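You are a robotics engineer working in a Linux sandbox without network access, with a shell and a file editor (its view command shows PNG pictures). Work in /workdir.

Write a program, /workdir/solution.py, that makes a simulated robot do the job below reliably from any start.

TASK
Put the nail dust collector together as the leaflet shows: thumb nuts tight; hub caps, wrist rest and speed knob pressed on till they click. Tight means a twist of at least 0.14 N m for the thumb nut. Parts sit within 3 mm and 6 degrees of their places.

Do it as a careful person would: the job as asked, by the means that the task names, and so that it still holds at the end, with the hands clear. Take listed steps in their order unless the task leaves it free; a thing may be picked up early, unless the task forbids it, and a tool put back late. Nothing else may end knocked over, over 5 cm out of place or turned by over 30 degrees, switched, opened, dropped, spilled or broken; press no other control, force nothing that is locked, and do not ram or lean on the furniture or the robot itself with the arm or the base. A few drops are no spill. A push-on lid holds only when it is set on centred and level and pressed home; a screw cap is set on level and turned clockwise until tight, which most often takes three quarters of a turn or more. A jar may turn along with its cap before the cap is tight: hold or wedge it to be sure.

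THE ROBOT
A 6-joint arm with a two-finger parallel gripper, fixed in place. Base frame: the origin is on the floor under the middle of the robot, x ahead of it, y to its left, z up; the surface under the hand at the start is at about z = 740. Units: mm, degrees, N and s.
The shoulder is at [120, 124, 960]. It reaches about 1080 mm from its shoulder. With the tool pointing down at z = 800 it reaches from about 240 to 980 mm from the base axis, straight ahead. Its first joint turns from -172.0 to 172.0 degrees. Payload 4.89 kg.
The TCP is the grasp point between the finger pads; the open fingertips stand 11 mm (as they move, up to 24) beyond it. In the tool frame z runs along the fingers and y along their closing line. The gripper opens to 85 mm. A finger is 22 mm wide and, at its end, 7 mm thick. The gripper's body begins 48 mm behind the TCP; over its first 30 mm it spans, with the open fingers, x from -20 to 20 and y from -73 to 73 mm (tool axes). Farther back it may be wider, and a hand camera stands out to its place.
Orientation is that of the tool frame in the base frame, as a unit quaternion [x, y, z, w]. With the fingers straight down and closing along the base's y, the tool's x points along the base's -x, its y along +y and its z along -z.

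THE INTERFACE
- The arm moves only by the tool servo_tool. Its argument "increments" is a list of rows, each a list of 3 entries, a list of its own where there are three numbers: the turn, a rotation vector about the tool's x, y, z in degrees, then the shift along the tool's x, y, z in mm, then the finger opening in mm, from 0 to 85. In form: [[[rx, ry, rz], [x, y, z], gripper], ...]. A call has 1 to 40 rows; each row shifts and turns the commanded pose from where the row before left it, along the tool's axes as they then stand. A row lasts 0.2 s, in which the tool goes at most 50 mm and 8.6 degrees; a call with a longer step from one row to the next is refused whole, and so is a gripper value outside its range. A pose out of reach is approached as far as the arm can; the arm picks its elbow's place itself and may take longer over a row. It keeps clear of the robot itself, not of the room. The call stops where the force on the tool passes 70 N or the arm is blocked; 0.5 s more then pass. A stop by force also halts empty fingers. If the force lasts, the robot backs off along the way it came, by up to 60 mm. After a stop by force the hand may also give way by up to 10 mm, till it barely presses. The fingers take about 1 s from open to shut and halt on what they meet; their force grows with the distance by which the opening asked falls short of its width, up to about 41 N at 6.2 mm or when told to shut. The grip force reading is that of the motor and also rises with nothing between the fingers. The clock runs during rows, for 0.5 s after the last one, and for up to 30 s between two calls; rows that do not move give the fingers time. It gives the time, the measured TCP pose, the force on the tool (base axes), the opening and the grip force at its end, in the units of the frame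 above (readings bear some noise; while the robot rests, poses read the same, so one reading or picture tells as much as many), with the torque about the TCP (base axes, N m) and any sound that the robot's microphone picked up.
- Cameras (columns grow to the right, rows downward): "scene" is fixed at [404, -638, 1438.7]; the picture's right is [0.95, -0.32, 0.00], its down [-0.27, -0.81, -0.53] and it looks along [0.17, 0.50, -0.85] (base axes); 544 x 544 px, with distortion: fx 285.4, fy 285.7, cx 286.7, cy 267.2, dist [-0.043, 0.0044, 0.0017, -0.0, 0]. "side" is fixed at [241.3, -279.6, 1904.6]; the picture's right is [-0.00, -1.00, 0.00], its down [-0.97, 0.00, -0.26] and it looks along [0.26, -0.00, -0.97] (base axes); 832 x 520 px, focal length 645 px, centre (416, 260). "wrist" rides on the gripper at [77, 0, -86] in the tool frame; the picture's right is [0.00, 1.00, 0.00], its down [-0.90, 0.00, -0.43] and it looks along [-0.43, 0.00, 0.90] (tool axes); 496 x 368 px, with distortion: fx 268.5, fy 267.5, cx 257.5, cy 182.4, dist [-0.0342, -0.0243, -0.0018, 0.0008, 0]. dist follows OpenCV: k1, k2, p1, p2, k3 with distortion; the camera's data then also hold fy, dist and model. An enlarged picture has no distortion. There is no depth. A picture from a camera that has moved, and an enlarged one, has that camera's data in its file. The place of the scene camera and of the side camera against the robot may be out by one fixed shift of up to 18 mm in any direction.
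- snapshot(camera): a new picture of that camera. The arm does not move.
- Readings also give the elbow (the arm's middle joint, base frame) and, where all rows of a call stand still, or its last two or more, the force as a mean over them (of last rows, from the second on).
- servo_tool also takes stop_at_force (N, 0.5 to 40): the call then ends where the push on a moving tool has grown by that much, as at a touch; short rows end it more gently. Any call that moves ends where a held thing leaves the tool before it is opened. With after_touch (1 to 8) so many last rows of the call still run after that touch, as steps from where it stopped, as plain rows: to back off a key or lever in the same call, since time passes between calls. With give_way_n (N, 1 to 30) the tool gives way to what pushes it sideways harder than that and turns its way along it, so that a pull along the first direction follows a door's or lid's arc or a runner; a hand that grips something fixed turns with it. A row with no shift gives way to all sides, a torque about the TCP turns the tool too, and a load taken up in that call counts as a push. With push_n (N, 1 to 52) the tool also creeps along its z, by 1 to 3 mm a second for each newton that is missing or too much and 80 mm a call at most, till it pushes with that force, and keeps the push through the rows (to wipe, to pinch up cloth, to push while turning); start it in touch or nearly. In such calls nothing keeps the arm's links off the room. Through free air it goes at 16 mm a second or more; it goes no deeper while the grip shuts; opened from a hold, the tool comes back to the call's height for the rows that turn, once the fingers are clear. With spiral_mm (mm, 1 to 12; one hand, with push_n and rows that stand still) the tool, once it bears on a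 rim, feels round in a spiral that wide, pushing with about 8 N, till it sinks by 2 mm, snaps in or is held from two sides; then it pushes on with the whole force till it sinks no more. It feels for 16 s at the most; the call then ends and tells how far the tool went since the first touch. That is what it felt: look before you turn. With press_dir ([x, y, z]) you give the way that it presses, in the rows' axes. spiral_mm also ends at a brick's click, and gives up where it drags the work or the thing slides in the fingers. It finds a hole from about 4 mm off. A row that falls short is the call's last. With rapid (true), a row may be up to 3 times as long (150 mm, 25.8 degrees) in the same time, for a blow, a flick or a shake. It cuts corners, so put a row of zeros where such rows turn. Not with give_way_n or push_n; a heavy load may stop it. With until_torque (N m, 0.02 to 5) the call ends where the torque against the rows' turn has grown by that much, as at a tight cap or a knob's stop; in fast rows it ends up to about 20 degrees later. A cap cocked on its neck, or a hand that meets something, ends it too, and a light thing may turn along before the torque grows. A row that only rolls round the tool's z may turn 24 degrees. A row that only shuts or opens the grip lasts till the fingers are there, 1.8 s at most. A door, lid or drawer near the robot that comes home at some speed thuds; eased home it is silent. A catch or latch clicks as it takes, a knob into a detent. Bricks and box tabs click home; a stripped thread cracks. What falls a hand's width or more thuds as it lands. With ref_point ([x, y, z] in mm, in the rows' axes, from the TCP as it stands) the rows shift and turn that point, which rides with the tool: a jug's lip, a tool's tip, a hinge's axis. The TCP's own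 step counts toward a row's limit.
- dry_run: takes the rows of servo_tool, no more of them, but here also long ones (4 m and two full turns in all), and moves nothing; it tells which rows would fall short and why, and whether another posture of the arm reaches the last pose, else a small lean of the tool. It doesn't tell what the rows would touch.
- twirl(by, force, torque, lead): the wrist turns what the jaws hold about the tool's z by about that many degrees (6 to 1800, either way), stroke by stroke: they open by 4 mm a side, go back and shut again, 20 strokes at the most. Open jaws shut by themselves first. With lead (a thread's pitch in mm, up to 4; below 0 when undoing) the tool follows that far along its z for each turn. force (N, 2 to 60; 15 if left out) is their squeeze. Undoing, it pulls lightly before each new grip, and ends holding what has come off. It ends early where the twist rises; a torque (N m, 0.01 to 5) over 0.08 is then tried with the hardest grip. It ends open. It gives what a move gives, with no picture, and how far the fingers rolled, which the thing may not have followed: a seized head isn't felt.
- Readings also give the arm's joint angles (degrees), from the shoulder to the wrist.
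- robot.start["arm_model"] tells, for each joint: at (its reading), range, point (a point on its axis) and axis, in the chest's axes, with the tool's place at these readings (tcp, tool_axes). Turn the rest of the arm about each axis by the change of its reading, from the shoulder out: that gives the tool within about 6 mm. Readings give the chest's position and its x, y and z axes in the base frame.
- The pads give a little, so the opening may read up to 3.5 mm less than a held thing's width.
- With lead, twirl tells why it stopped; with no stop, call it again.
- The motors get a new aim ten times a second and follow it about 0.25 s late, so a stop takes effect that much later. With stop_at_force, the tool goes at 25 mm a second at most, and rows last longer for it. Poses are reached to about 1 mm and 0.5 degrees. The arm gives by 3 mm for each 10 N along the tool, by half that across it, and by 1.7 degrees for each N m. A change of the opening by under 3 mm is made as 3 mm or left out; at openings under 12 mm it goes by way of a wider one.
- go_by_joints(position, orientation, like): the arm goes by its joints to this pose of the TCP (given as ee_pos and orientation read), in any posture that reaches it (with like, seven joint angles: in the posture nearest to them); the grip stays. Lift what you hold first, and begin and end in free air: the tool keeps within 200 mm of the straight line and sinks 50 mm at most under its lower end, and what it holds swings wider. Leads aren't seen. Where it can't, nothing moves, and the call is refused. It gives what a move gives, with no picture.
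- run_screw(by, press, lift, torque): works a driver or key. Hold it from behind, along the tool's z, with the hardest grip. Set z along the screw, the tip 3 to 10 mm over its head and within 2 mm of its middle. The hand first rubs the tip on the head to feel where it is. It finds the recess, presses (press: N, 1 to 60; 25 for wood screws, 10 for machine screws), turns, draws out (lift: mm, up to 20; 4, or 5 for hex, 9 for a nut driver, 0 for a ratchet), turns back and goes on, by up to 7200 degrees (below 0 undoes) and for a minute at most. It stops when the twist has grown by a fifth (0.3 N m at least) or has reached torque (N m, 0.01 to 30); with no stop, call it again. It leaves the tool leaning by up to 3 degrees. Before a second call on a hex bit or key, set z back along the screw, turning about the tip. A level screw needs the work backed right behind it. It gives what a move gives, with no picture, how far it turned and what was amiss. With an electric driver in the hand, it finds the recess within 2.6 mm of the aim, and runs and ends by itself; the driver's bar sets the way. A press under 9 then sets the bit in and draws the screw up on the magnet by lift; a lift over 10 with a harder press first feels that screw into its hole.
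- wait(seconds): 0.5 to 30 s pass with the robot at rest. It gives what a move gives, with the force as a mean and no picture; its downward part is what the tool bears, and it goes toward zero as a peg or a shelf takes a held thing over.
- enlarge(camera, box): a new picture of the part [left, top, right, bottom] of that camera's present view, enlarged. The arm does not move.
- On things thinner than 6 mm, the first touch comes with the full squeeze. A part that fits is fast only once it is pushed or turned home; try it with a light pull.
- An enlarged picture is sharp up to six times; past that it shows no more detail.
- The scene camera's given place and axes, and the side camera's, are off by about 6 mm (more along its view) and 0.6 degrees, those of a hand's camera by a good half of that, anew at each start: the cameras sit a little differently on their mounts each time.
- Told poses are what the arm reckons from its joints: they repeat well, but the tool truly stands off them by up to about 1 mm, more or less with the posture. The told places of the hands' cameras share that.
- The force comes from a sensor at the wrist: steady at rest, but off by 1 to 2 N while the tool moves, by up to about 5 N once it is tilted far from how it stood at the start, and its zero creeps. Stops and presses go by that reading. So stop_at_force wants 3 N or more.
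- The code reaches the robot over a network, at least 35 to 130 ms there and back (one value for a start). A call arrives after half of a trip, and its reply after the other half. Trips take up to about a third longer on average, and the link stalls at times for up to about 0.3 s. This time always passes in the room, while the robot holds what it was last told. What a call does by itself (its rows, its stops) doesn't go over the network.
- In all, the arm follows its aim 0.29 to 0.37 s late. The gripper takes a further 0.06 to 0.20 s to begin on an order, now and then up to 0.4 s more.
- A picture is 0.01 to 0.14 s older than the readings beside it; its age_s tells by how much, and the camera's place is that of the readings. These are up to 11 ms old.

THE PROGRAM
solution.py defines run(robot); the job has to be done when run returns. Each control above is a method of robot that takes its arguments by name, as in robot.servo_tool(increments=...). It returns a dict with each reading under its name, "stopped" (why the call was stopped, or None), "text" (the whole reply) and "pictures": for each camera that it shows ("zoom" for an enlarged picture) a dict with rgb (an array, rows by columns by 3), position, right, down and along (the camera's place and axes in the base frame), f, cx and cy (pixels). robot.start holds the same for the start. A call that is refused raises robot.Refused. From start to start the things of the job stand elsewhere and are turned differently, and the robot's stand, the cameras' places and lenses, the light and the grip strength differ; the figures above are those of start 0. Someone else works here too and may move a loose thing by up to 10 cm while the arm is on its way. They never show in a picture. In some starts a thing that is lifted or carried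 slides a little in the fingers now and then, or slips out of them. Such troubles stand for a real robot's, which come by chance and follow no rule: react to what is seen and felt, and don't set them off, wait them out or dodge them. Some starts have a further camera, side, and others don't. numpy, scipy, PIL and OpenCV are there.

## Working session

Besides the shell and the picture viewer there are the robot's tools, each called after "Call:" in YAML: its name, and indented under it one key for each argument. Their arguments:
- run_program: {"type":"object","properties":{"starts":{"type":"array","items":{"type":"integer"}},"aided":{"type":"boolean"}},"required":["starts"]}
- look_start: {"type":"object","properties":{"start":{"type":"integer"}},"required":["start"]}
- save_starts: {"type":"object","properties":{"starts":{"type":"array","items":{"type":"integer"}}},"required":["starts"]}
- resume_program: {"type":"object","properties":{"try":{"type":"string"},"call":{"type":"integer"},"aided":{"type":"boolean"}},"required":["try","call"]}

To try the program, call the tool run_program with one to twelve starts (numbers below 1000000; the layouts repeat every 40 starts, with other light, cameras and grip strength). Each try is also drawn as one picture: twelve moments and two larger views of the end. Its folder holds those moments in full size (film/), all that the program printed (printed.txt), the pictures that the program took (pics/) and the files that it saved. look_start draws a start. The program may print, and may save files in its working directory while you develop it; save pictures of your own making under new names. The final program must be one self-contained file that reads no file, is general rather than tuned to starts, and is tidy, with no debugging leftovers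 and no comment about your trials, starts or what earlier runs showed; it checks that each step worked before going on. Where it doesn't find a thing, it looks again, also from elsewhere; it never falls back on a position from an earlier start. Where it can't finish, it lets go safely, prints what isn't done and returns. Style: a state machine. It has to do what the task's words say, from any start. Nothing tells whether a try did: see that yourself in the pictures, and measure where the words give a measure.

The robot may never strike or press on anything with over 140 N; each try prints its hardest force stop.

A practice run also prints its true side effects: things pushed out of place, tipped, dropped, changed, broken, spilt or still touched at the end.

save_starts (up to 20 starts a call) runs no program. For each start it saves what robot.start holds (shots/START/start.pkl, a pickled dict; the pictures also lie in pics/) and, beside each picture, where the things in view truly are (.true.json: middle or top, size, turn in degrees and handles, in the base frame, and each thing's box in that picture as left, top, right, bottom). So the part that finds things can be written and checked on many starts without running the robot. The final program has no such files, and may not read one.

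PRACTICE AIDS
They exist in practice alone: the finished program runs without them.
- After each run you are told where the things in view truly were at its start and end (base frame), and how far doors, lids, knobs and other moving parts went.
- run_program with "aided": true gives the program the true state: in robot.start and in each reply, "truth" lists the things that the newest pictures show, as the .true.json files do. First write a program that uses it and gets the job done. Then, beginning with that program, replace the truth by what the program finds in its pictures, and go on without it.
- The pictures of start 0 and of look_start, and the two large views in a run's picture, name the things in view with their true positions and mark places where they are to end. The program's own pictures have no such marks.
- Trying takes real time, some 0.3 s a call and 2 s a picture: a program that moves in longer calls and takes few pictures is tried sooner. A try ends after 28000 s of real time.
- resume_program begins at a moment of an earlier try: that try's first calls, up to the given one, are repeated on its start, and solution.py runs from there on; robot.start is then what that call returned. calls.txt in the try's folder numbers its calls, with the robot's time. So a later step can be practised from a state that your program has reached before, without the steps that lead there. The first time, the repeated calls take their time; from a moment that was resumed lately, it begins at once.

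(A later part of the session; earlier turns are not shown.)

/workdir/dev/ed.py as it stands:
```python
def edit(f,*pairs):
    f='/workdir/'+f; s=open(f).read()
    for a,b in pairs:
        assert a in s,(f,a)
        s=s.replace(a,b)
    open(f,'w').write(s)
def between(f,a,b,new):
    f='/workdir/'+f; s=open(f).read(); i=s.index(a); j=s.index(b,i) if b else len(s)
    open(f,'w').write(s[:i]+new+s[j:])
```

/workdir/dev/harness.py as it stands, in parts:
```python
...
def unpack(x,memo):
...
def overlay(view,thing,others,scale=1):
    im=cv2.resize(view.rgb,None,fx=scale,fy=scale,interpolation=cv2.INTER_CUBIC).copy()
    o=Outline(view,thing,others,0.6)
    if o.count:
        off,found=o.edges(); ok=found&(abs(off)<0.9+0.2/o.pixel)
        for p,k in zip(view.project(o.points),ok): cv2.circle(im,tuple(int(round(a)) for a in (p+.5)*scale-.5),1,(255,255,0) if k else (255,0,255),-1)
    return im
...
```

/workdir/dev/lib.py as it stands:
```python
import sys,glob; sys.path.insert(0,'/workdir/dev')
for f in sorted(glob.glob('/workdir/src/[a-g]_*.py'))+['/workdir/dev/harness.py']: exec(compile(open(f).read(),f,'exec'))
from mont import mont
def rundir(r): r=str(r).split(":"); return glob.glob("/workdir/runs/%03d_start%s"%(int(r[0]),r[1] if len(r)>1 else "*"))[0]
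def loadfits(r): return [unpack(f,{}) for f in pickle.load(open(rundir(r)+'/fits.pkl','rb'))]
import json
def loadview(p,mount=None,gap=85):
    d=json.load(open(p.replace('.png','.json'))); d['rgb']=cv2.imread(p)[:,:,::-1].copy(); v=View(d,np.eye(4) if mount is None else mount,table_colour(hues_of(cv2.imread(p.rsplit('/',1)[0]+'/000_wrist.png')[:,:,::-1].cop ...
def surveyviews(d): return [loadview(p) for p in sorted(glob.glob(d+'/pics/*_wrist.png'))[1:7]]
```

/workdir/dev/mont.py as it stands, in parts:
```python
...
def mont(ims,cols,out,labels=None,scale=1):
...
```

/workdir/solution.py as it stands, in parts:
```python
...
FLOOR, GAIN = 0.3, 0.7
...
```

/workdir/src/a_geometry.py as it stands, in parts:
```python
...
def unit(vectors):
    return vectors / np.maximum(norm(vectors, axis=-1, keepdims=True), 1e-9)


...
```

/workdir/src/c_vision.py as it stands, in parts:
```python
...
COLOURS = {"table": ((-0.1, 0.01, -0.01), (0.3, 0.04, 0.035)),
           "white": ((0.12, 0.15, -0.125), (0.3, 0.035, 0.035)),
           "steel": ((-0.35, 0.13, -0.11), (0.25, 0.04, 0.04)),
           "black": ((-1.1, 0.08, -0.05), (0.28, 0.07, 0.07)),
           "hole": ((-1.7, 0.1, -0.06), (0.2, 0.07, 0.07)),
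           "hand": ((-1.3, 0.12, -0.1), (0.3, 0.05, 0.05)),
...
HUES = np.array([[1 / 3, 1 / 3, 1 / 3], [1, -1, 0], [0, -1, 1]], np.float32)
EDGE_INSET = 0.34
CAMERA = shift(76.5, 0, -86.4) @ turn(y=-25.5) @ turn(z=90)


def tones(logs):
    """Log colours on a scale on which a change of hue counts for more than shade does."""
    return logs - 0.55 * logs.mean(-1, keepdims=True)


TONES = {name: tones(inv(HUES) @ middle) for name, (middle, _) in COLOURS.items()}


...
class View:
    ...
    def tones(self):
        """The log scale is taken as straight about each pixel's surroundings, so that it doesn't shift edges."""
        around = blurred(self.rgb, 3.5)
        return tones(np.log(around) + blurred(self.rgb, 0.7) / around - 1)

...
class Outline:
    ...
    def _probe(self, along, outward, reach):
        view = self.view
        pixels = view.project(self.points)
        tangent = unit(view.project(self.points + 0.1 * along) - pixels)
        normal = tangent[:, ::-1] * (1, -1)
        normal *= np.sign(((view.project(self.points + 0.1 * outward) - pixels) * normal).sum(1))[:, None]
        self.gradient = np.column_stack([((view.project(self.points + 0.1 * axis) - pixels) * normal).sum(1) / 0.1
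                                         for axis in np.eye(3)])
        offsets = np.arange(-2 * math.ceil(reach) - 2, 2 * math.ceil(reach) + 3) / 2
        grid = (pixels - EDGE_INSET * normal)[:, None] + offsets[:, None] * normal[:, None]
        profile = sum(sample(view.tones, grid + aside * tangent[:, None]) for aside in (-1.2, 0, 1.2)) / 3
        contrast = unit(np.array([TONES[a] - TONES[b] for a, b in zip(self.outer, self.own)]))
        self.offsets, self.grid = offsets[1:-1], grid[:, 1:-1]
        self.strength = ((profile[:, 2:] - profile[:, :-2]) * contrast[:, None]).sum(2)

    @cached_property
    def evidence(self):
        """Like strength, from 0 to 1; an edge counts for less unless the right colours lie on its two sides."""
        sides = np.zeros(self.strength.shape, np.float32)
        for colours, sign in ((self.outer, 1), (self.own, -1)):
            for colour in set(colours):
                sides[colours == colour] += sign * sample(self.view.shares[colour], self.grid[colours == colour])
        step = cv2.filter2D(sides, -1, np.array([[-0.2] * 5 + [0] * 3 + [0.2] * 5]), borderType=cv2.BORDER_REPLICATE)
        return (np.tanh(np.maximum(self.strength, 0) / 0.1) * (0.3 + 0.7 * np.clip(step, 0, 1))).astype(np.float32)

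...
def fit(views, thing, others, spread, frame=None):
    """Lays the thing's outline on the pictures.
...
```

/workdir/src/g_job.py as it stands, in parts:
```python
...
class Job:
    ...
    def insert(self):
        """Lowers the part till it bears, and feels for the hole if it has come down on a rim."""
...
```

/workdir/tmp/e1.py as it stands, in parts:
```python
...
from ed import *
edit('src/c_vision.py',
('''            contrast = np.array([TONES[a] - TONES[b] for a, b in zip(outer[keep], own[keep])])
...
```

```bash
cd /workdir; for r in 017_start53 017_start44 017_start45 018_start51 016_start29; do echo == $r; grep -n -B7 -A12 -m1 "didn't close" runs/$r/log.txt | cut -c1-210; done | head -90
```

```text
== 017_start53
5-#24 inventory fan motor t=44 real=52  
6-   stock True 15 of 15
7-#24 choose fan motor t=44 real=115  
8-#24 locate fan motor t=44 real=115  
9-   fit2 fan rotor (684.6 -684.9 740.0 yaw 5.9 tilt 0.0) q=0.65 moved [ 1.2 -0.3 -0.  -0.  -0.  -0.8] err [ 0.6 -0.9  0. ] yaw -1.1 truetilt 0 0.11s
10-#28 pick fan motor t=67 real=125  
11-   #29 servo_tool {'stop_at_force': 6} z=777.2 F=[0.8, -0.1, 0.3] T=[0.0, 0.12, 0.0] gap=48.3 stop= {}
12:pick: the fingers didn't close on the fan rotor
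13-#30 recover fan motor t=72 real=127  
14-#32 search fan motor t=75 real=128  
15-   stock True 15 of 15
16-#45 choose fan motor t=95 real=143  
17-#45 locate fan motor t=95 real=144  
18-   fit3 thumb nut (932.9 -427.0 740.0 yaw 0.0 tilt 0.0) q=0.75 moved [ 0.7  0.3 -0.  -0.   0.   0. ] err [-0.1 -0.   0.5] yaw 0.0 truetilt 0 0.07s
19-#49 pick fan motor t=104 real=149  
20-   #50 servo_tool {'stop_at_force': 6} z=769.1 F=[-0.2, -0.4, -0.2] T=[0.04, -0.04, 0.04] gap=38.0 stop= {}
21-   fit4 thumb nut (932.9 -427.9 740.0 yaw 0.0 tilt 0.0) q=0.88 moved [-0.  -0.6 -0.   0.  -0.   0. ] err [-0.1  0.1 -0.5] yaw 0.0 truetilt 0 0.20s
22-#53 set_down fan motor t=109 real=153  lean 15
23-   #55 servo_tool {'stop_at_force': 4} z=769.5 F=[-0.2, 0.0, 0.1] T=[0.0, -0.03, 0.03] gap=19.8 stop=row 13: TOUCH {'h': -11.7}
24-#57 choose fan motor t=123 real=163  
== 017_start44
42-   fit15 base (604.3 -260.0 740.2 yaw -89.9 tilt 0.0) q=0.87 moved [ 0.  -0.1  0.   0.   0.   0.1] err [0.3 0.  0.2] yaw 0.1 truetilt 0 0.30s
43-   fit16 fan motor (631.2 -214.3 753.1 yaw 90.5 tilt 0.1) q=0.89 moved [-0.3 -0.   1.   0.1 -0.1  0.4] err [ 0.3 -0.3  1.1] yaw 0.5 truetilt 0 0.05s
44-#62 choose fan rotor t=131 real=184  
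45-#62 locate fan rotor t=131 real=185  
46-   fit17 fan rotor (611.7 -498.4 740.0 yaw -9.2 tilt 0.0) q=0.72 moved [ 1.   0.  -0.   0.  -0.  -0.6] err [0.7 0.6 0. ] yaw -0.7 truetilt 0 0.19s
47-#66 pick fan rotor t=141 real=192  
48-   #67 servo_tool {'stop_at_force': 6} z=776.0 F=[0.4, -0.1, 0.3] T=[0.01, 0.06, 0.01] gap=48.4 stop= {}
49:pick: the fingers didn't close on the fan rotor
50-#68 recover fan rotor t=146 real=194  
51-#70 search fan rotor t=149 real=197  
52-   stock True 13 of 13
53-#83 choose fan rotor t=175 real=218  
54-#83 locate fan rotor t=175 real=220  
55-   fit18 fan rotor (504.9 -620.0 740.0 yaw 12.6 tilt 0.0) q=0.69 moved [ 0.6 -0.5 -0.  -0.   0.  -0.8] err [ 0.9 -0.   0. ] yaw -1.3 truetilt 0 0.32s
56-#87 pick fan rotor t=186 real=226  
57-   #88 servo_tool {'stop_at_force': 6} z=775.0 F=[0.3, 0.0, -0.1] T=[0.01, 0.05, 0.0] gap=48.4 stop= {}
58-   fit19 fan rotor (504.9 -619.8 740.0 yaw 12.8 tilt 0.0) q=0.74 moved [ 0.4  0.4 -0.  -0.  -0.   0.2] err [0.9 0.2 0. ] yaw -1.0 truetilt 0 0.22s
59-#91 carry fan rotor t=193 real=230  
60-#92 align fan rotor t=200 real=235  
61-   fit20 fan rotor (629.4 -305.5 852.8 yaw 30.2 tilt 0.0) q=0.73 moved [-0.1  0.4 -0.3 -0.  -0.1 -0. ] err [ 0.4  0.5 -0.1] yaw -0.7 truetilt 0 0.12s
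== 017_start45
222-   fit78 base (663.6 -377.7 739.7 yaw -83.1 tilt 0.0) q=0.89 moved [ 0.4  0.1 -0.   0.  -0.   0. ] err [ 0.6  0.3 -0.3] yaw -0.1 truetilt 0 0.30s
223-   fit79 thumb nut (645.0 -270.0 838.6 yaw 21.9 tilt 1.0) q=0.90 moved [-0.5  0.3 -2.1 -0.8 -0.7  0. ] err [-0.1  1.1 -0.9] yaw 0.0 truetilt 0 0.04s
224-#243 choose thumb nut t=667 real=622  
225-#243 locate thumb nut t=667 real=622  
226-   fit80 thumb nut (854.1 -242.9 740.0 yaw 0.0 tilt 0.0) q=0.90 moved [-0.  -0.5 -0.  -0.   0.   0. ] err [-0.9  1.1  0.5] yaw 0.0 truetilt 0 0.04s
227-#247 pick thumb nut t=678 real=628  
228-   #248 servo_tool {'stop_at_force': 6} z=767.0 F=[0.7, -0.6, -0.3] T=[0.1, 0.11, 0.0] gap=38.0 stop= {}
229:pick: the fingers didn't close on the thumb nut
230-#249 recover thumb nut t=682 real=630  
231-#251 search thumb nut t=685 real=631  
232-   stock True 4 of 4
233-#264 choose thumb nut t=702 real=645  
234-#264 locate thumb nut t=702 real=645  
235-   fit81 thumb nut (844.6 -171.1 740.0 yaw 0.0 tilt 0.0) q=0.94 moved [-0.1  0.3 -0.   0.   0.  -0. ] err [-1.4  0.9  0.5] yaw 0.0 truetilt 0 0.06s
236-#268 pick thumb nut t=710 real=649  
237-   #269 servo_tool {'stop_at_force': 6} z=767.0 F=[1.5, -0.5, 0.7] T=[0.08, 0.22, 0.02] gap=38.4 stop= {}
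238-   fit82 thumb nut (844.1 -170.8 740.0 yaw 0.0 tilt 0.0) q=0.82 moved [-0.5  0.3 -0.   0.  -0.  -0. ] err [-0.9  1.2 -0.5] yaw 0.0 truetilt 0 0.05s
239-#272 carry thumb nut t=716 real=653  
240-#273 align thumb nut t=721 real=657  
241-   fit83 thumb nut (708.4 -263.0 877.1 yaw -7.7 tilt 0.1) q=0.90 moved [-0.4 -0.3 -0.5  0.1 -0.  -0. ] err [-0.7  1.  -0.4] yaw 0.0 truetilt 0 0.06s
== 018_start51
24-   fit8 base (613.4 -302.7 740.4 yaw -93.9 tilt 0.0) q=0.88 moved [-0.1 -0.3  0.   0.  -0.   0. ] err [-0.6 -1.7  0.4] yaw 0.1 truetilt 0 0.15s
25-   fit9 fan duct (640.2 -305.0 752.2 yaw 86.2 tilt 0.2) q=0.99 moved [-0.4  0.2 -0.2 -0.  -0.2  0.2] err [-0.9 -1.1  0.7] yaw 0.2 truetilt 0 0.05s
26-#44 choose filter t=97 real=85  
27-#44 locate filter t=97 real=85  
28-   fit10 filter (584.0 -21.0 740.0 yaw 89.4 tilt 0.0) q=0.72 moved [ 0.  -3.5  0.   0.  -0.  -0. ] err [ 3. -2.  0.] yaw 0.4 truetilt 0 0.10s
29-#48 pick filter t=104 real=88  
30-   #49 servo_tool {'stop_at_force': 6} z=775.8 F=[-0.3, -0.2, -0.1] T=[0.01, -0.03, 0.02] gap=24.1 stop= {}
31:pick: the fingers didn't close on the filter
32-#50 recover filter t=108 real=90  
33-#52 search filter t=111 real=91  
34-   stock True 14 of 10
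35-#65 choose filter t=137 real=106  
36-#65 locate filter t=137 real=106  
37-   fit11 filter (531.6 -14.6 740.0 yaw 89.7 tilt 0.0) q=0.73 moved [-0.4 -2.3  0.   0.   0.  -0.1] err [ 3.6 -1.6  0. ] yaw -0.3 truetilt 0 0.11s
38-#69 pick filter t=144 real=109  
39-   #70 servo_tool {'stop_at_force': 6} z=776.3 F=[0.2, -0.6, 0.0] T=[0.07, 0.04, 0.03] gap=24.1 stop= {}
40-   fit12 filter (532.1 -15.7 740.0 yaw 90.1 tilt 0.0) q=0.67 moved [-1.  -0.5  0.   0.   0.   0.4] err [ 4.1 -1.7 -0. ] yaw 0.1 truetilt 0 0.12s
41-#73 carry filter t=151 real=113  
42-#74 align filter t=157 real=117  
43-   fit13 filter (638.4 -304.6 882.5 yaw 86.2 tilt 0.3) q=0.45 moved [ 0.1  0.4 -0.1  0.1 -0.   0.1] err [ 2.4 -1.5  0.5] yaw 0.2 truetilt 0 0.07s
== 016_start29
345-#398 check speed knob t=1489 real=1274  
346-   fit100 speed knob (605.6 -558.3 774.6 yaw 41.6 tilt 0.3) q=0.90 moved [ 0.1 -0.6  0.2  0.2 -0.3 -0. ] err [ 0.6 -0.4  0.6] yaw 0.0 truetilt 0 0.03s
347-#399 choose wrist rest t=1489 real=1275  
348-#399 locate wrist rest t=1489 real=1275  
349-   fit101 wrist rest (522.0 -196.8 740.0 yaw 73.5 tilt 0.0) q=1.00 moved [-0.  -0.5  0.  -0.  -0.   0.4] err [ 1.  -0.8  0. ] yaw 0.5 truetilt 0 0.06s
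```

```bash
cd /workdir; grep -n -B12 -A8 -m1 "held thing left" runs/017_start53/log.txt | cut -c1-250; python dev/short.py 18:57 30 140 | cut -c1-900;  python dev/short.py 18:58 24 110 | cut -c1-900
```

```text
330-#380 press speed knob t=1334 real=1344 height 2.0 
331-   #381 servo_tool {'push_n': 30} z=797.5 F=[-2.7, 4.4, 29.4] T=[0.17, 0.27, 0.03] gap=24.3 stop= {'h': -3.5}
332-#381 release speed knob t=1337 real=1349 height -3.5 
333-#383 press_home speed knob t=1341 real=1352  
334-   #385 servo_tool {'stop_at_force': 5} z=810.6 F=[-0.3, 0.1, 1.1] T=[-0.03, -0.1, -0.02] gap=24.7 stop=row 4: TOUCH {}
335-   #386 servo_tool {'push_n': 30} z=809.2 F=[-6.6, 5.6, 29.5] T=[0.16, 0.16, -0.03] gap=24.7 stop= {'heard': 'snap'}
336-#387 check speed knob t=1348 real=1361  
337-   fit104 base (761.8 -294.7 739.9 yaw -79.9 tilt 0.0) q=0.66 moved [-0.2  0.3  0.  -0.  -0.   0.8] err [ 1.8 -1.7 -6.1] yaw 1.1 truetilt 3 0.25s
338-   fit105 speed knob (717.9 -392.1 773.4 yaw 85.1 tilt 0.2) q=0.40 moved [-0.1 -0.8 -0.5 -0.1 -0.2  0. ] err [  3.9  -2.2 -11.6] yaw 0.0 truetilt 3 0.02s
339-   fit106 speed knob (718.4 -390.8 776.7 yaw 85.1 tilt 1.9) q=0.57 moved [ 1.3 -1.2  2.9  1.7  0.7  0. ] err [ 4.7 -0.7 -8.3] yaw 0.0 truetilt 3 0.03s
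340-#389 choose wrist rest t=1348 real=1363  
341-#389 locate wrist rest t=1348 real=1363  
342:   #390 servo_tool {} z=835.2 F=[-0.4, 0.4, 0.1] T=[-0.04, -0.03, -0.02] gap=0.0 stop=row 3: the held thing left the tool {}
343-locate: the arm was stopped on its way (stopped in row 3: the held thing left the tool; the commanded pose is now the measured one)
344-#390 recover wrist rest t=1350 real=1365  
345-#392 search wrist rest t=1353 real=1367  
346-   stock True 1 of 1
347-#405 choose wrist rest t=1377 real=1381  
348-#405 locate wrist rest t=1377 real=1381  
349-   fit107 wrist rest (566.7 4.1 740.0 yaw 49.0 tilt 0.0) q=0.99 moved [-0.3  0.2 -0.   0.  -0.   0.1] err [-0.3 -0.9 -0. ] yaw -0.0 truetilt 0 0.05s
350-#409 pick wrist rest t=1383 real=1384  
 |pick f3 q.68 |carry |align f4 q.47 f5 q.47 f6 q.47 f7B q.83 |insert <TOUCH h-0.8> |release height -0.8 |check f8B q.83 f9 q.93
#44 filter t=97 |locate f10 q.73 mv[-0 -4 -0 -0 -0 0.7] ERR[4 0.3 -0 y0.4 t0] |pick f11 q.51 ERR[4.3 0.2 -0 y0.5 t0] |carry |align f12 q.41 ERR[3.6 0.8 -0.4 y0.0 t0] f13 q.41 ERR[3.5 0.9 -0.4 y0.1 t0] f14 q.76 mv[0.3 3.6 -1.1 0.1 0.1 0] f15B q.83 |insert <TOUCH h-1.7> |release height -1.7 |check f16B q.76 f17 q.59
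#62 grille t=127 |locate f18 q1 ERR[2.1 0.3 -0 y0.3 t0] |draw_near <TOUCH h> <push15  h> |search
  !! stock True 13 of 9
#82 grille t=166 |locate f19 q.93 |pick f20 q.99 |set_down lean 35 <TOUCH h-95.1>
#95 grille t=196 |locate f21 q.63 |pick f22 q.88 |carry |align f23 q.90 f24B q.00 f25B q.00 |find_base f26B q.02 mv[-2.4 21.6 0 -0 -0 -0.8] f27B q.04 mv[12 -18.8 -0 -0 -0 -0.7] f28B q.02 mv[-5.1 6.9 -0 0 0 -2.7] f29B q.01 mv[10 -8.2 0 -0 0 1.2] f30B q.02 mv[-14.4 4.8 0 -0 0 1.4] f31B q.02 mv[-2.5 -13.9 -0 0 -0 3.7] f32B q.03 mv[13.8 -4.1 0 0 0 -1.5] f33B q.04 mv[-10.9 12.4 0 -0 0 0.4] f34B q.04 mv[-5.6 4.2 0 -0 0 -1.9] f35B q.03 mv[10.7 -20.5 0 -0 -0 4.3]
  !! find_base: the base isn't to be seen |recover |set_down lean 0 <TOUCH h-94.6>
#124 grille t=256 |locate f36 q.75 mv[2.9 0.2 -0 -0 0 0.3] |pick f37 q.61 |carry |align f38 q.84 f39 q.84 f40 q.85 f41B q.97 |insert <TOUCH h12.8> <push10 spiral it sank and bears again, or is held from two sides h-0.2> <push4  h-0.2> |release height -0.2
 |inventory
  !! stock True 15 of 15
#26 fan duct t=46 |locate f2 q.92 |pick f3 q.83 |carry |align f4 q.44 f5 q.62 f6 q.63 f7B q.91 |insert <TOUCH h-0.8> |release height -0.8 |check f8B q.89 f9 q.96
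#44 filter t=100 |locate f10 q.75 mv[0.4 -4.9 -0 0 0 0.3] ERR[3 0.2 -0 y0.3 t0] |pick f11 q.67 ERR[3.2 -0.1 -0 y-0.3 t0] |carry |align f12 q.59 f13 q.58 f14 q.78 mv[0.3 3.8 -0.4 0.1 0 0.1] f15B q.89 |insert <TOUCH h-0.8> |release height -0.8 |check f16B q.85 f17 q.70
#62 grille t=133 |locate f18 q.87 ERR[-2.5 0.2 -0 y0.0 t0] |pick f19 q.98 ERR[-2.5 -0.1 -0 y-0.0 t0] |set_down lean 30 <TOUCH h-95.0>
#75 grille t=164 |locate f20 q.58 mv[-8.2 0.4 -0 0 -0 0.5] ERR[4.7 3.6 -0 y0.5 t0] |pick f21 q.78 ERR[4.5 3.9 -0 y0.1 t0] |carry |align f22 q.95 ERR[-1.5 6.4 -0.8 y-0.2 t0] f23B q1 |insert <TOUCH h12.8> <push10 spiral it sank and bears again, or is held from two sides h5.6> <push4  h5.6> f24 q.47 ERR[-1.4 6.5 -2.4 y-1.1 t4] f25 q.50 ERR[-0.8 6.5 -3.1 y-0.1 t4] f26 q.74 mv[0.7 -0.2 0.9 -0.1 -3.9 0.5] ERR[-1.4 6.4 -0.5 y-0.2 t4] |align f27 q.93 ERR[-1.8 5.7 -0 y-0.2 t4] f28B q1 |insert <TOUCH h13.0> <push10 spiral it sank and bears again, or is held from two sides h6.5> <push4  h6.5> f29 q.36 ERR[-1.6 6 -1.1 y0.4 t4] f30 q.54 mv[-0.2 0.8 -3.5 0.1 -0.4 0.2] ERR[-0.8 6.2 -4 y-0.3 t4] f31 q.84 mv[0.7 -0 0 -0 -4.6 0] ERR[-1.7 5.9 -0.4 y-0.4 t4]
  !! insert: the grille doesn't go in |recover |set_down lean 0 <TOUCH h-94.9>
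#107 grille t=238 |locate f32 q.81 mv[5.9 1.1 -0 0 0 0.4]
```

```bash
cd /workdir; cat dev/mont.py; cat > tmp/showdrops.py <<'E'
exec(open('/workdir/dev/lib.py').read())
ims=[];L=[]
for f in sorted(glob.glob('/workdir/runs/018_*/drop*.pkl')):
    d=unpack(pickle.load(open(f,'rb')),{}); t=d['truth']
    print(f[-17:],d['kind'].name,'tilt',t['tilt'],'foot',t['foot_top_z'],len(d['views']),len(d['zoom']))
    if t['tilt']>15:
        for v in d['zoom'][:4]: ims.append(cv2.resize(v.rgb,None,fx=.55,fy=.55,interpolation=cv2.INTER_AREA)); L.append(f[-12:-4]+' t%d'%t['tilt'])
mont(ims,4,'/workdir/tmp/a.png',labels=L,scale=1)
print(t)
E
python tmp/showdrops.py
```

```text
import cv2,numpy as np
def mont(ims,cols,out,labels=None,scale=1):
    h=max(i.shape[0] for i in ims); w=max(i.shape[1] for i in ims)
    T=[]
    for k,i in enumerate(ims):
        t=np.zeros((h,w,3),np.uint8); 
        if i.ndim==2: i=np.dstack([i]*3)
        t[:i.shape[0],:i.shape[1]]=i[:,:,::-1]
        if labels: cv2.putText(t,str(labels[k]),(3,14),0,0.5,(0,255,255),1)
        T.append(t)
    while len(T)%cols: T.append(np.zeros((h,w,3),np.uint8))
    M=np.vstack([np.hstack(T[i:i+cols]) for i in range(0,len(T),cols)])
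    if scale!=1: M=cv2.resize(M,None,fx=scale,fy=scale,interpolation=cv2.INTER_AREA if scale<1 else cv2.INTER_CUBIC)
    cv2.imwrite(out,M)
start51/drop1.pkl thumb nut tilt 90 foot [837.0, 858.0] 6 5
start51/drop2.pkl thumb nut tilt 0 foot [843.0, 856.0] 6 6
start51/drop3.pkl thumb nut tilt 0 foot [838.0, 851.0] 6 6
start51/drop4.pkl thumb nut tilt 180 foot [740.0, 753.0] 6 6
start51/drop5.pkl hub cap tilt 0 foot [838.0, 851.0] 6 6
start51/drop6.pkl hub cap tilt 0 foot [838.0, 851.0] 6 6
start55/drop1.pkl thumb nut tilt 0 foot [740.0, 753.0] 6 6
start55/drop2.pkl thumb nut tilt 180 foot [740.0, 753.0] 5 6
start55/drop3.pkl thumb nut tilt 90 foot [736.0, 764.0] 6 6
start56/drop1.pkl thumb nut tilt 0 foot [740.0, 753.0] 5 6
start56/drop2.pkl thumb nut tilt 90 foot [836.0, 859.0] 6 5
start56/drop3.pkl thumb nut tilt 0 foot [740.0, 753.0] 6 6
start56/drop4.pkl thumb nut tilt 0 foot [838.0, 851.0] 6 6
start56/drop5.pkl hub cap tilt 0 foot [838.0, 851.0] 6 5
start56/drop6.pkl hub cap tilt 0 foot [838.0, 851.0] 5 5
start57/drop1.pkl thumb nut tilt 0 foot [740.0, 753.0] 6 6
start57/drop2.pkl thumb nut tilt 180 foot [0.0, 13.0] 6 0
start57/drop3.pkl thumb nut tilt 0 foot [752.0, 765.0] 6 5
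start57/drop4.pkl thumb nut tilt 0 foot [838.0, 851.0] 6 5
start57/drop5.pkl hub cap tilt 0 foot [838.0, 851.0] 6 6
start57/drop6.pkl hub cap tilt 0 foot [774.0, 787.0] 6 6
start58/drop1.pkl thumb nut tilt 0 foot [838.0, 851.0] 6 6
start58/drop2.pkl thumb nut tilt 180 foot [740.0, 753.0] 6 6
start58/drop3.pkl thumb nut tilt 0 foot [740.0, 753.0] 6 5
start58/drop4.pkl thumb nut tilt 0 foot [838.0, 851.0] 5 5
start58/drop5.pkl hub cap tilt 0 foot [828.0, 841.0] 6 6
start58/drop6.pkl hub cap tilt 0 foot [838.0, 851.0] 6 6
{'name': 'hub cap', 'centre': [691.0, -316.0, 844.0], 'size': [18.0, 18.0, 13.0], 'yaw': -88.0, 'tilt': 0, 'foot_top_z': [838.0, 851.0]}
```

View /workdir/tmp/a.png

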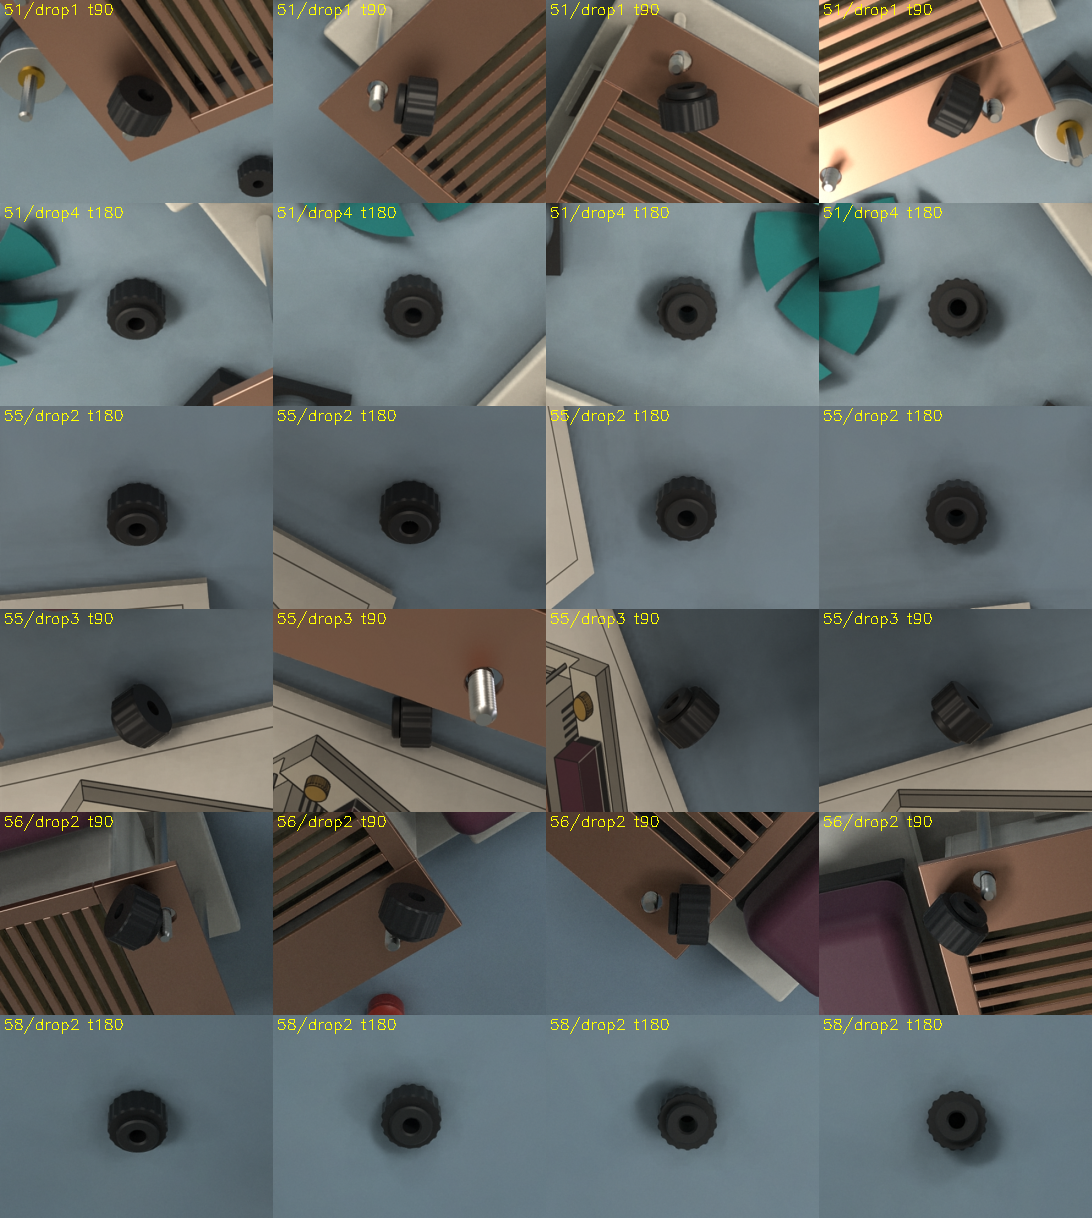

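```bash
cd /workdir; cat > tmp/big.py <<'E'
exec(open('/workdir/dev/lib.py').read())
ims=[];L=[]
kind,state=sys.argv[1],sys.argv[2]
for d in sorted(glob.glob('/workdir/runs/017_*'))[int(sys.argv[3]):int(sys.argv[4])]:
    for i,f in enumerate(pickle.load(open(d+'/fits.pkl','rb'))):
        if f['state']==state and f['thing'][3]['kind'][1].endswith(kind):
            f=unpack(f,{}); t,q=fit(f['views'],f['thing'],f['others'],f['spread'],f['frame'])
            ims.append(overlay(f['views'][0],t,f['others'])); L.append('%s/%d q=%.2f'%(d[-2:],i,q)); break
mont(ims,3,'/workdir/tmp/a.png',labels=L,scale=1)
E
python tmp/big.py duct align 0 6
```

```text
(no output)
```

View /workdir/tmp/a.png

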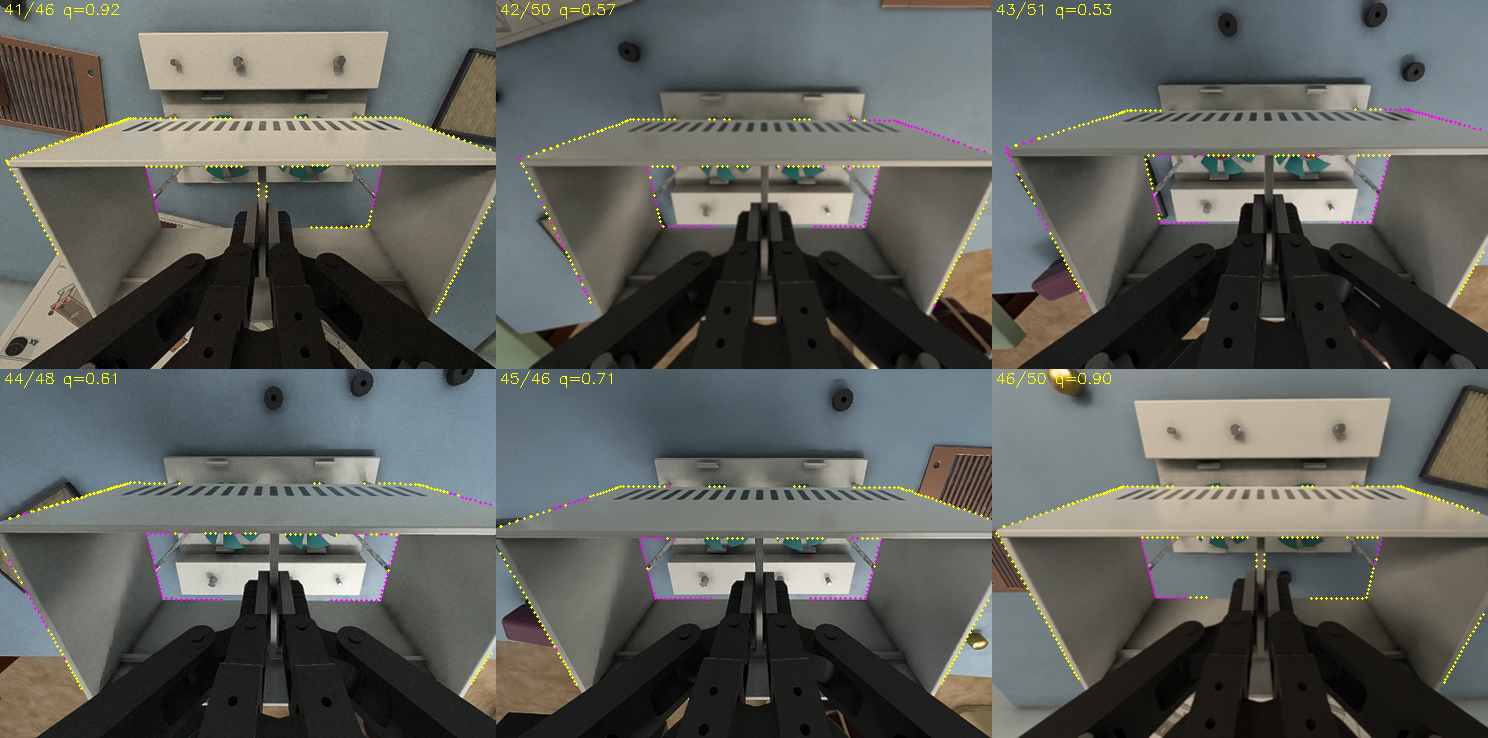

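```bash
cd /workdir; cat > tmp/p1.py <<'E'
TONES['white']=tones(inv(HUES)@(-0.1,0.15,-0.125))
E
cat > tmp/p0.py <<'E'
E
for p in p0 p1; do echo $p; python dev/evalfit.py locate,pick,align,check duct,base 17 tmp/$p.py; done; python tmp/big.py filter locate 0 6
```

```text
p0
('align', 'base') 358 med 0.80 bad 1 q med 0.88 min 0.68 ['17:51/43:3']
('align', 'fan duct') 24 med 0.92 bad 0 q med 0.68 min 0.53 []
('check', 'base') 354 med 0.75 bad 0 q med 0.88 min 0.63 []
('check', 'fan duct') 24 med 1.06 bad 0 q med 0.95 min 0.89 []
('locate', 'fan duct') 24 med 0.80 bad 0 q med 0.95 min 0.78 []
('pick', 'fan duct') 24 med 0.69 bad 0 q med 0.90 min 0.82 []
p1
('align', 'base') 358 med 0.84 bad 4 q med 0.85 min 0.00 ['17:51/43:3', '17:51/73:3']
('align', 'fan duct') 24 med 0.90 bad 0 q med 0.80 min 0.59 []
('check', 'base') 354 med 0.78 bad 2 q med 0.84 min 0.50 ['17:51/74:3']
('check', 'fan duct') 24 med 1.10 bad 0 q med 0.93 min 0.80 []
('locate', 'fan duct') 24 med 1.00 bad 0 q med 0.63 min 0.37 []
('pick', 'fan duct') 24 med 0.85 bad 0 q med 0.64 min 0.42 []
```

View /workdir/tmp/a.png

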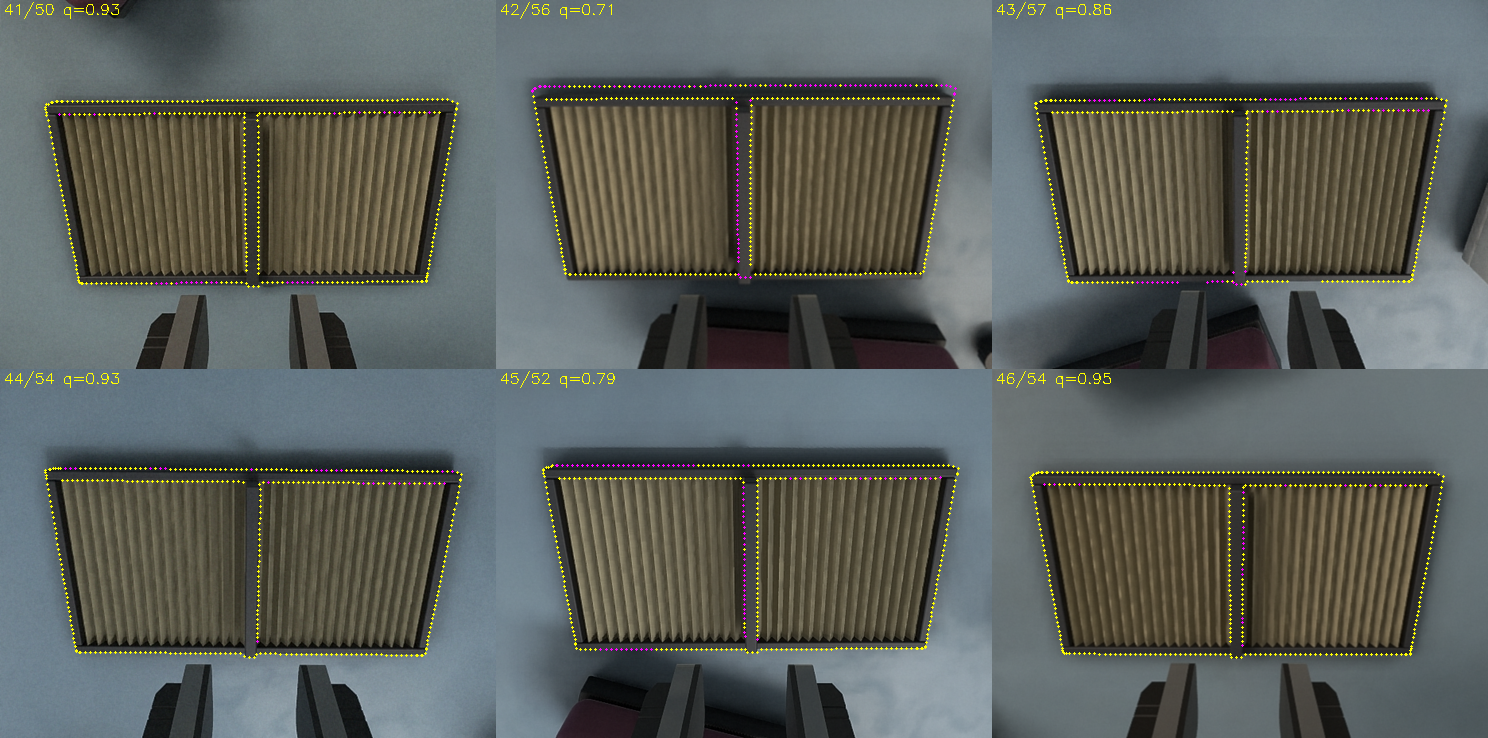

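```bash
cd /workdir; python - <<'E'
import sys; sys.path.insert(0,'/workdir/dev')
from ed import *
edit('src/c_vision.py',
("TONES = {name: tones(inv(HUES) @ middle) for name, (middle, _) in COLOURS.items()}\n",
 "LIT = {name: tones(inv(HUES) @ middle) for name, (middle, _) in COLOURS.items()}\nSHADED = dict(LIT, white=LIT[\"white\"] - 0.2)\n"),
("""        contrast = unit(np.array([TONES[a] - TONES[b] for a, b in zip(self.outer, self.own)]))
        self.offsets, self.grid = offsets[1:-1], grid[:, 1:-1]
        self.strength = ((profile[:, 2:] - profile[:, :-2]) * contrast[:, None]).sum(2)
""","""        contrasts = unit(np.array([[tone[a] - tone[b] for tone in (LIT, SHADED)] for a, b in zip(self.outer, self.own)]))
        self.offsets, self.grid = offsets[1:-1], grid[:, 1:-1]
        self.strength = ((profile[:, 2:] - profile[:, :-2]) @ contrasts.transpose(0, 2, 1) * (1, SHADE)).max(2)
"""),
("(0.3 + 0.7 * np.clip(step, 0, 1))","(FLOOR + (1 - FLOOR) * np.clip(step, 0, 1))"),
("EDGE_INSET = 0.34\n","EDGE_INSET = 0.34\nFLOOR, SHADE = 0.3, 0.6\n"))
E
echo "FLOOR=0.3;SHADE=0.6" > tmp/p1.py; echo "FLOOR=0.1;SHADE=0.6" > tmp/p2.py
python dev/evalfit.py locate,pick,align,check duct,base 17 tmp/p1.py; for p in p1 p2; do echo $p; python dev/evalfit.py locate,pick all 16,17 tmp/$p.py; done
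```

```text
('align', 'base') 358 med 0.80 bad 1 q med 0.89 min 0.68 ['17:51/43:3']
('align', 'fan duct') 24 med 0.90 bad 0 q med 0.89 min 0.71 []
('check', 'base') 354 med 0.75 bad 0 q med 0.88 min 0.63 []
('check', 'fan duct') 24 med 1.07 bad 0 q med 0.95 min 0.89 []
('locate', 'fan duct') 24 med 0.88 bad 0 q med 0.95 min 0.81 []
('pick', 'fan duct') 24 med 0.68 bad 0 q med 0.90 min 0.82 []
p1
('locate', 'fan duct') 32 med 0.88 bad 0 q med 0.95 min 0.79 []
('locate', 'fan motor') 74 med 1.07 bad 0 q med 0.85 min 0.64 []
('locate', 'fan rotor') 82 med 0.99 bad 0 q med 0.69 min 0.58 []
('locate', 'filter') 32 med 1.01 bad 2 q med 0.85 min 0.71 ['17:42/56:3']
('locate', 'grille') 58 med 0.99 bad 2 q med 0.90 min 0.62 ['17:51/62:3']
('locate', 'hub cap') 80 med 1.02 bad 0 q med 0.98 min 0.95 []
('locate', 'speed knob') 38 med 0.82 bad 2 q med 0.90 min 0.59 ['17:48/4:3']
('locate', 'thumb nut') 144 med 0.81 bad 1 q med 0.92 min 0.17 ['17:41/84:3']
('locate', 'wrist rest') 36 med 0.94 bad 2 q med 0.99 min 0.91 ['17:51/108:3']
('pick', 'fan duct') 32 med 0.68 bad 0 q med 0.91 min 0.82 []
('pick', 'fan motor') 74 med 1.12 bad 2 q med 0.83 min 0.67 ['17:51/11:3']
('pick', 'fan rotor') 76 med 0.93 bad 0 q med 0.66 min 0.52 []
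('pick', 'filter') 32 med 1.59 bad 13 q med 0.79 min 0.64 ['16:12/48:4', '16:29/54:4', '17:42/57:3', '17:43/58:3', '17:45/53:3', '17:49/55:3']
('pick', 'grille') 56 med 1.04 bad 2 q med 0.82 min 0.63 ['17:51/63:4']
('pick', 'hub cap') 80 med 0.99 bad 0 q med 0.90 min 0.72 []
('pick', 'speed knob') 38 med 1.03 bad 2 q med 0.88 min 0.57 ['17:48/5:5']
('pick', 'thumb nut') 142 med 0.99 bad 0 q med 0.80 min 0.59 []
('pick', 'wrist rest') 34 med 0.94 bad 0 q med 0.99 min 0.95 []
p2
('locate', 'fan duct') 32 med 0.95 bad 0 q med 0.95 min 0.78 []
('locate', 'fan motor') 74 med 1.08 bad 0 q med 0.85 min 0.64 []
('locate', 'fan rotor') 82 med 0.99 bad 0 q med 0.69 min 0.58 []
('locate', 'filter') 32 med 1.01 bad 0 q med 0.85 min 0.56 []
('locate', 'grille') 58 med 1.10 bad 2 q med 0.90 min 0.62 ['17:51/62:3']
('locate', 'hub cap') 80 med 1.02 bad 0 q med 0.98 min 0.94 []
('locate', 'speed knob') 38 med 0.82 bad 2 q med 0.90 min 0.49 ['17:48/4:3']
('locate', 'thumb nut') 144 med 0.81 bad 1 q med 0.91 min 0.16 ['17:41/84:3']
('locate', 'wrist rest') 36 med 0.95 bad 2 q med 0.99 min 0.91 ['17:51/108:3']
('pick', 'fan duct') 32 med 0.68 bad 0 q med 0.91 min 0.82 []
('pick', 'fan motor') 74 med 1.12 bad 2 q med 0.83 min 0.67 ['17:51/11:3']
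('pick', 'fan rotor') 76 med 0.94 bad 0 q med 0.67 min 0.52 []
('pick', 'filter') 32 med 1.37 bad 11 q med 0.79 min 0.66 ['16:12/48:4', '16:29/54:4', '17:42/57:3', '17:43/58:3', '17:45/53:3', '17:49/55:3']
('pick', 'grille') 56 med 1.07 bad 2 q med 0.82 min 0.64 ['17:51/63:4']
('pick', 'hub cap') 80 med 0.99 bad 0 q med 0.89 min 0.72 []
('pick', 'speed knob') 38 med 1.03 bad 2 q med 0.88 min 0.57 ['17:48/5:5']
('pick', 'thumb nut') 142 med 0.99 bad 0 q med 0.80 min 0.61 []
('pick', 'wrist rest') 34 med 0.94 bad 0 q med 0.98 min 0.95 []
```

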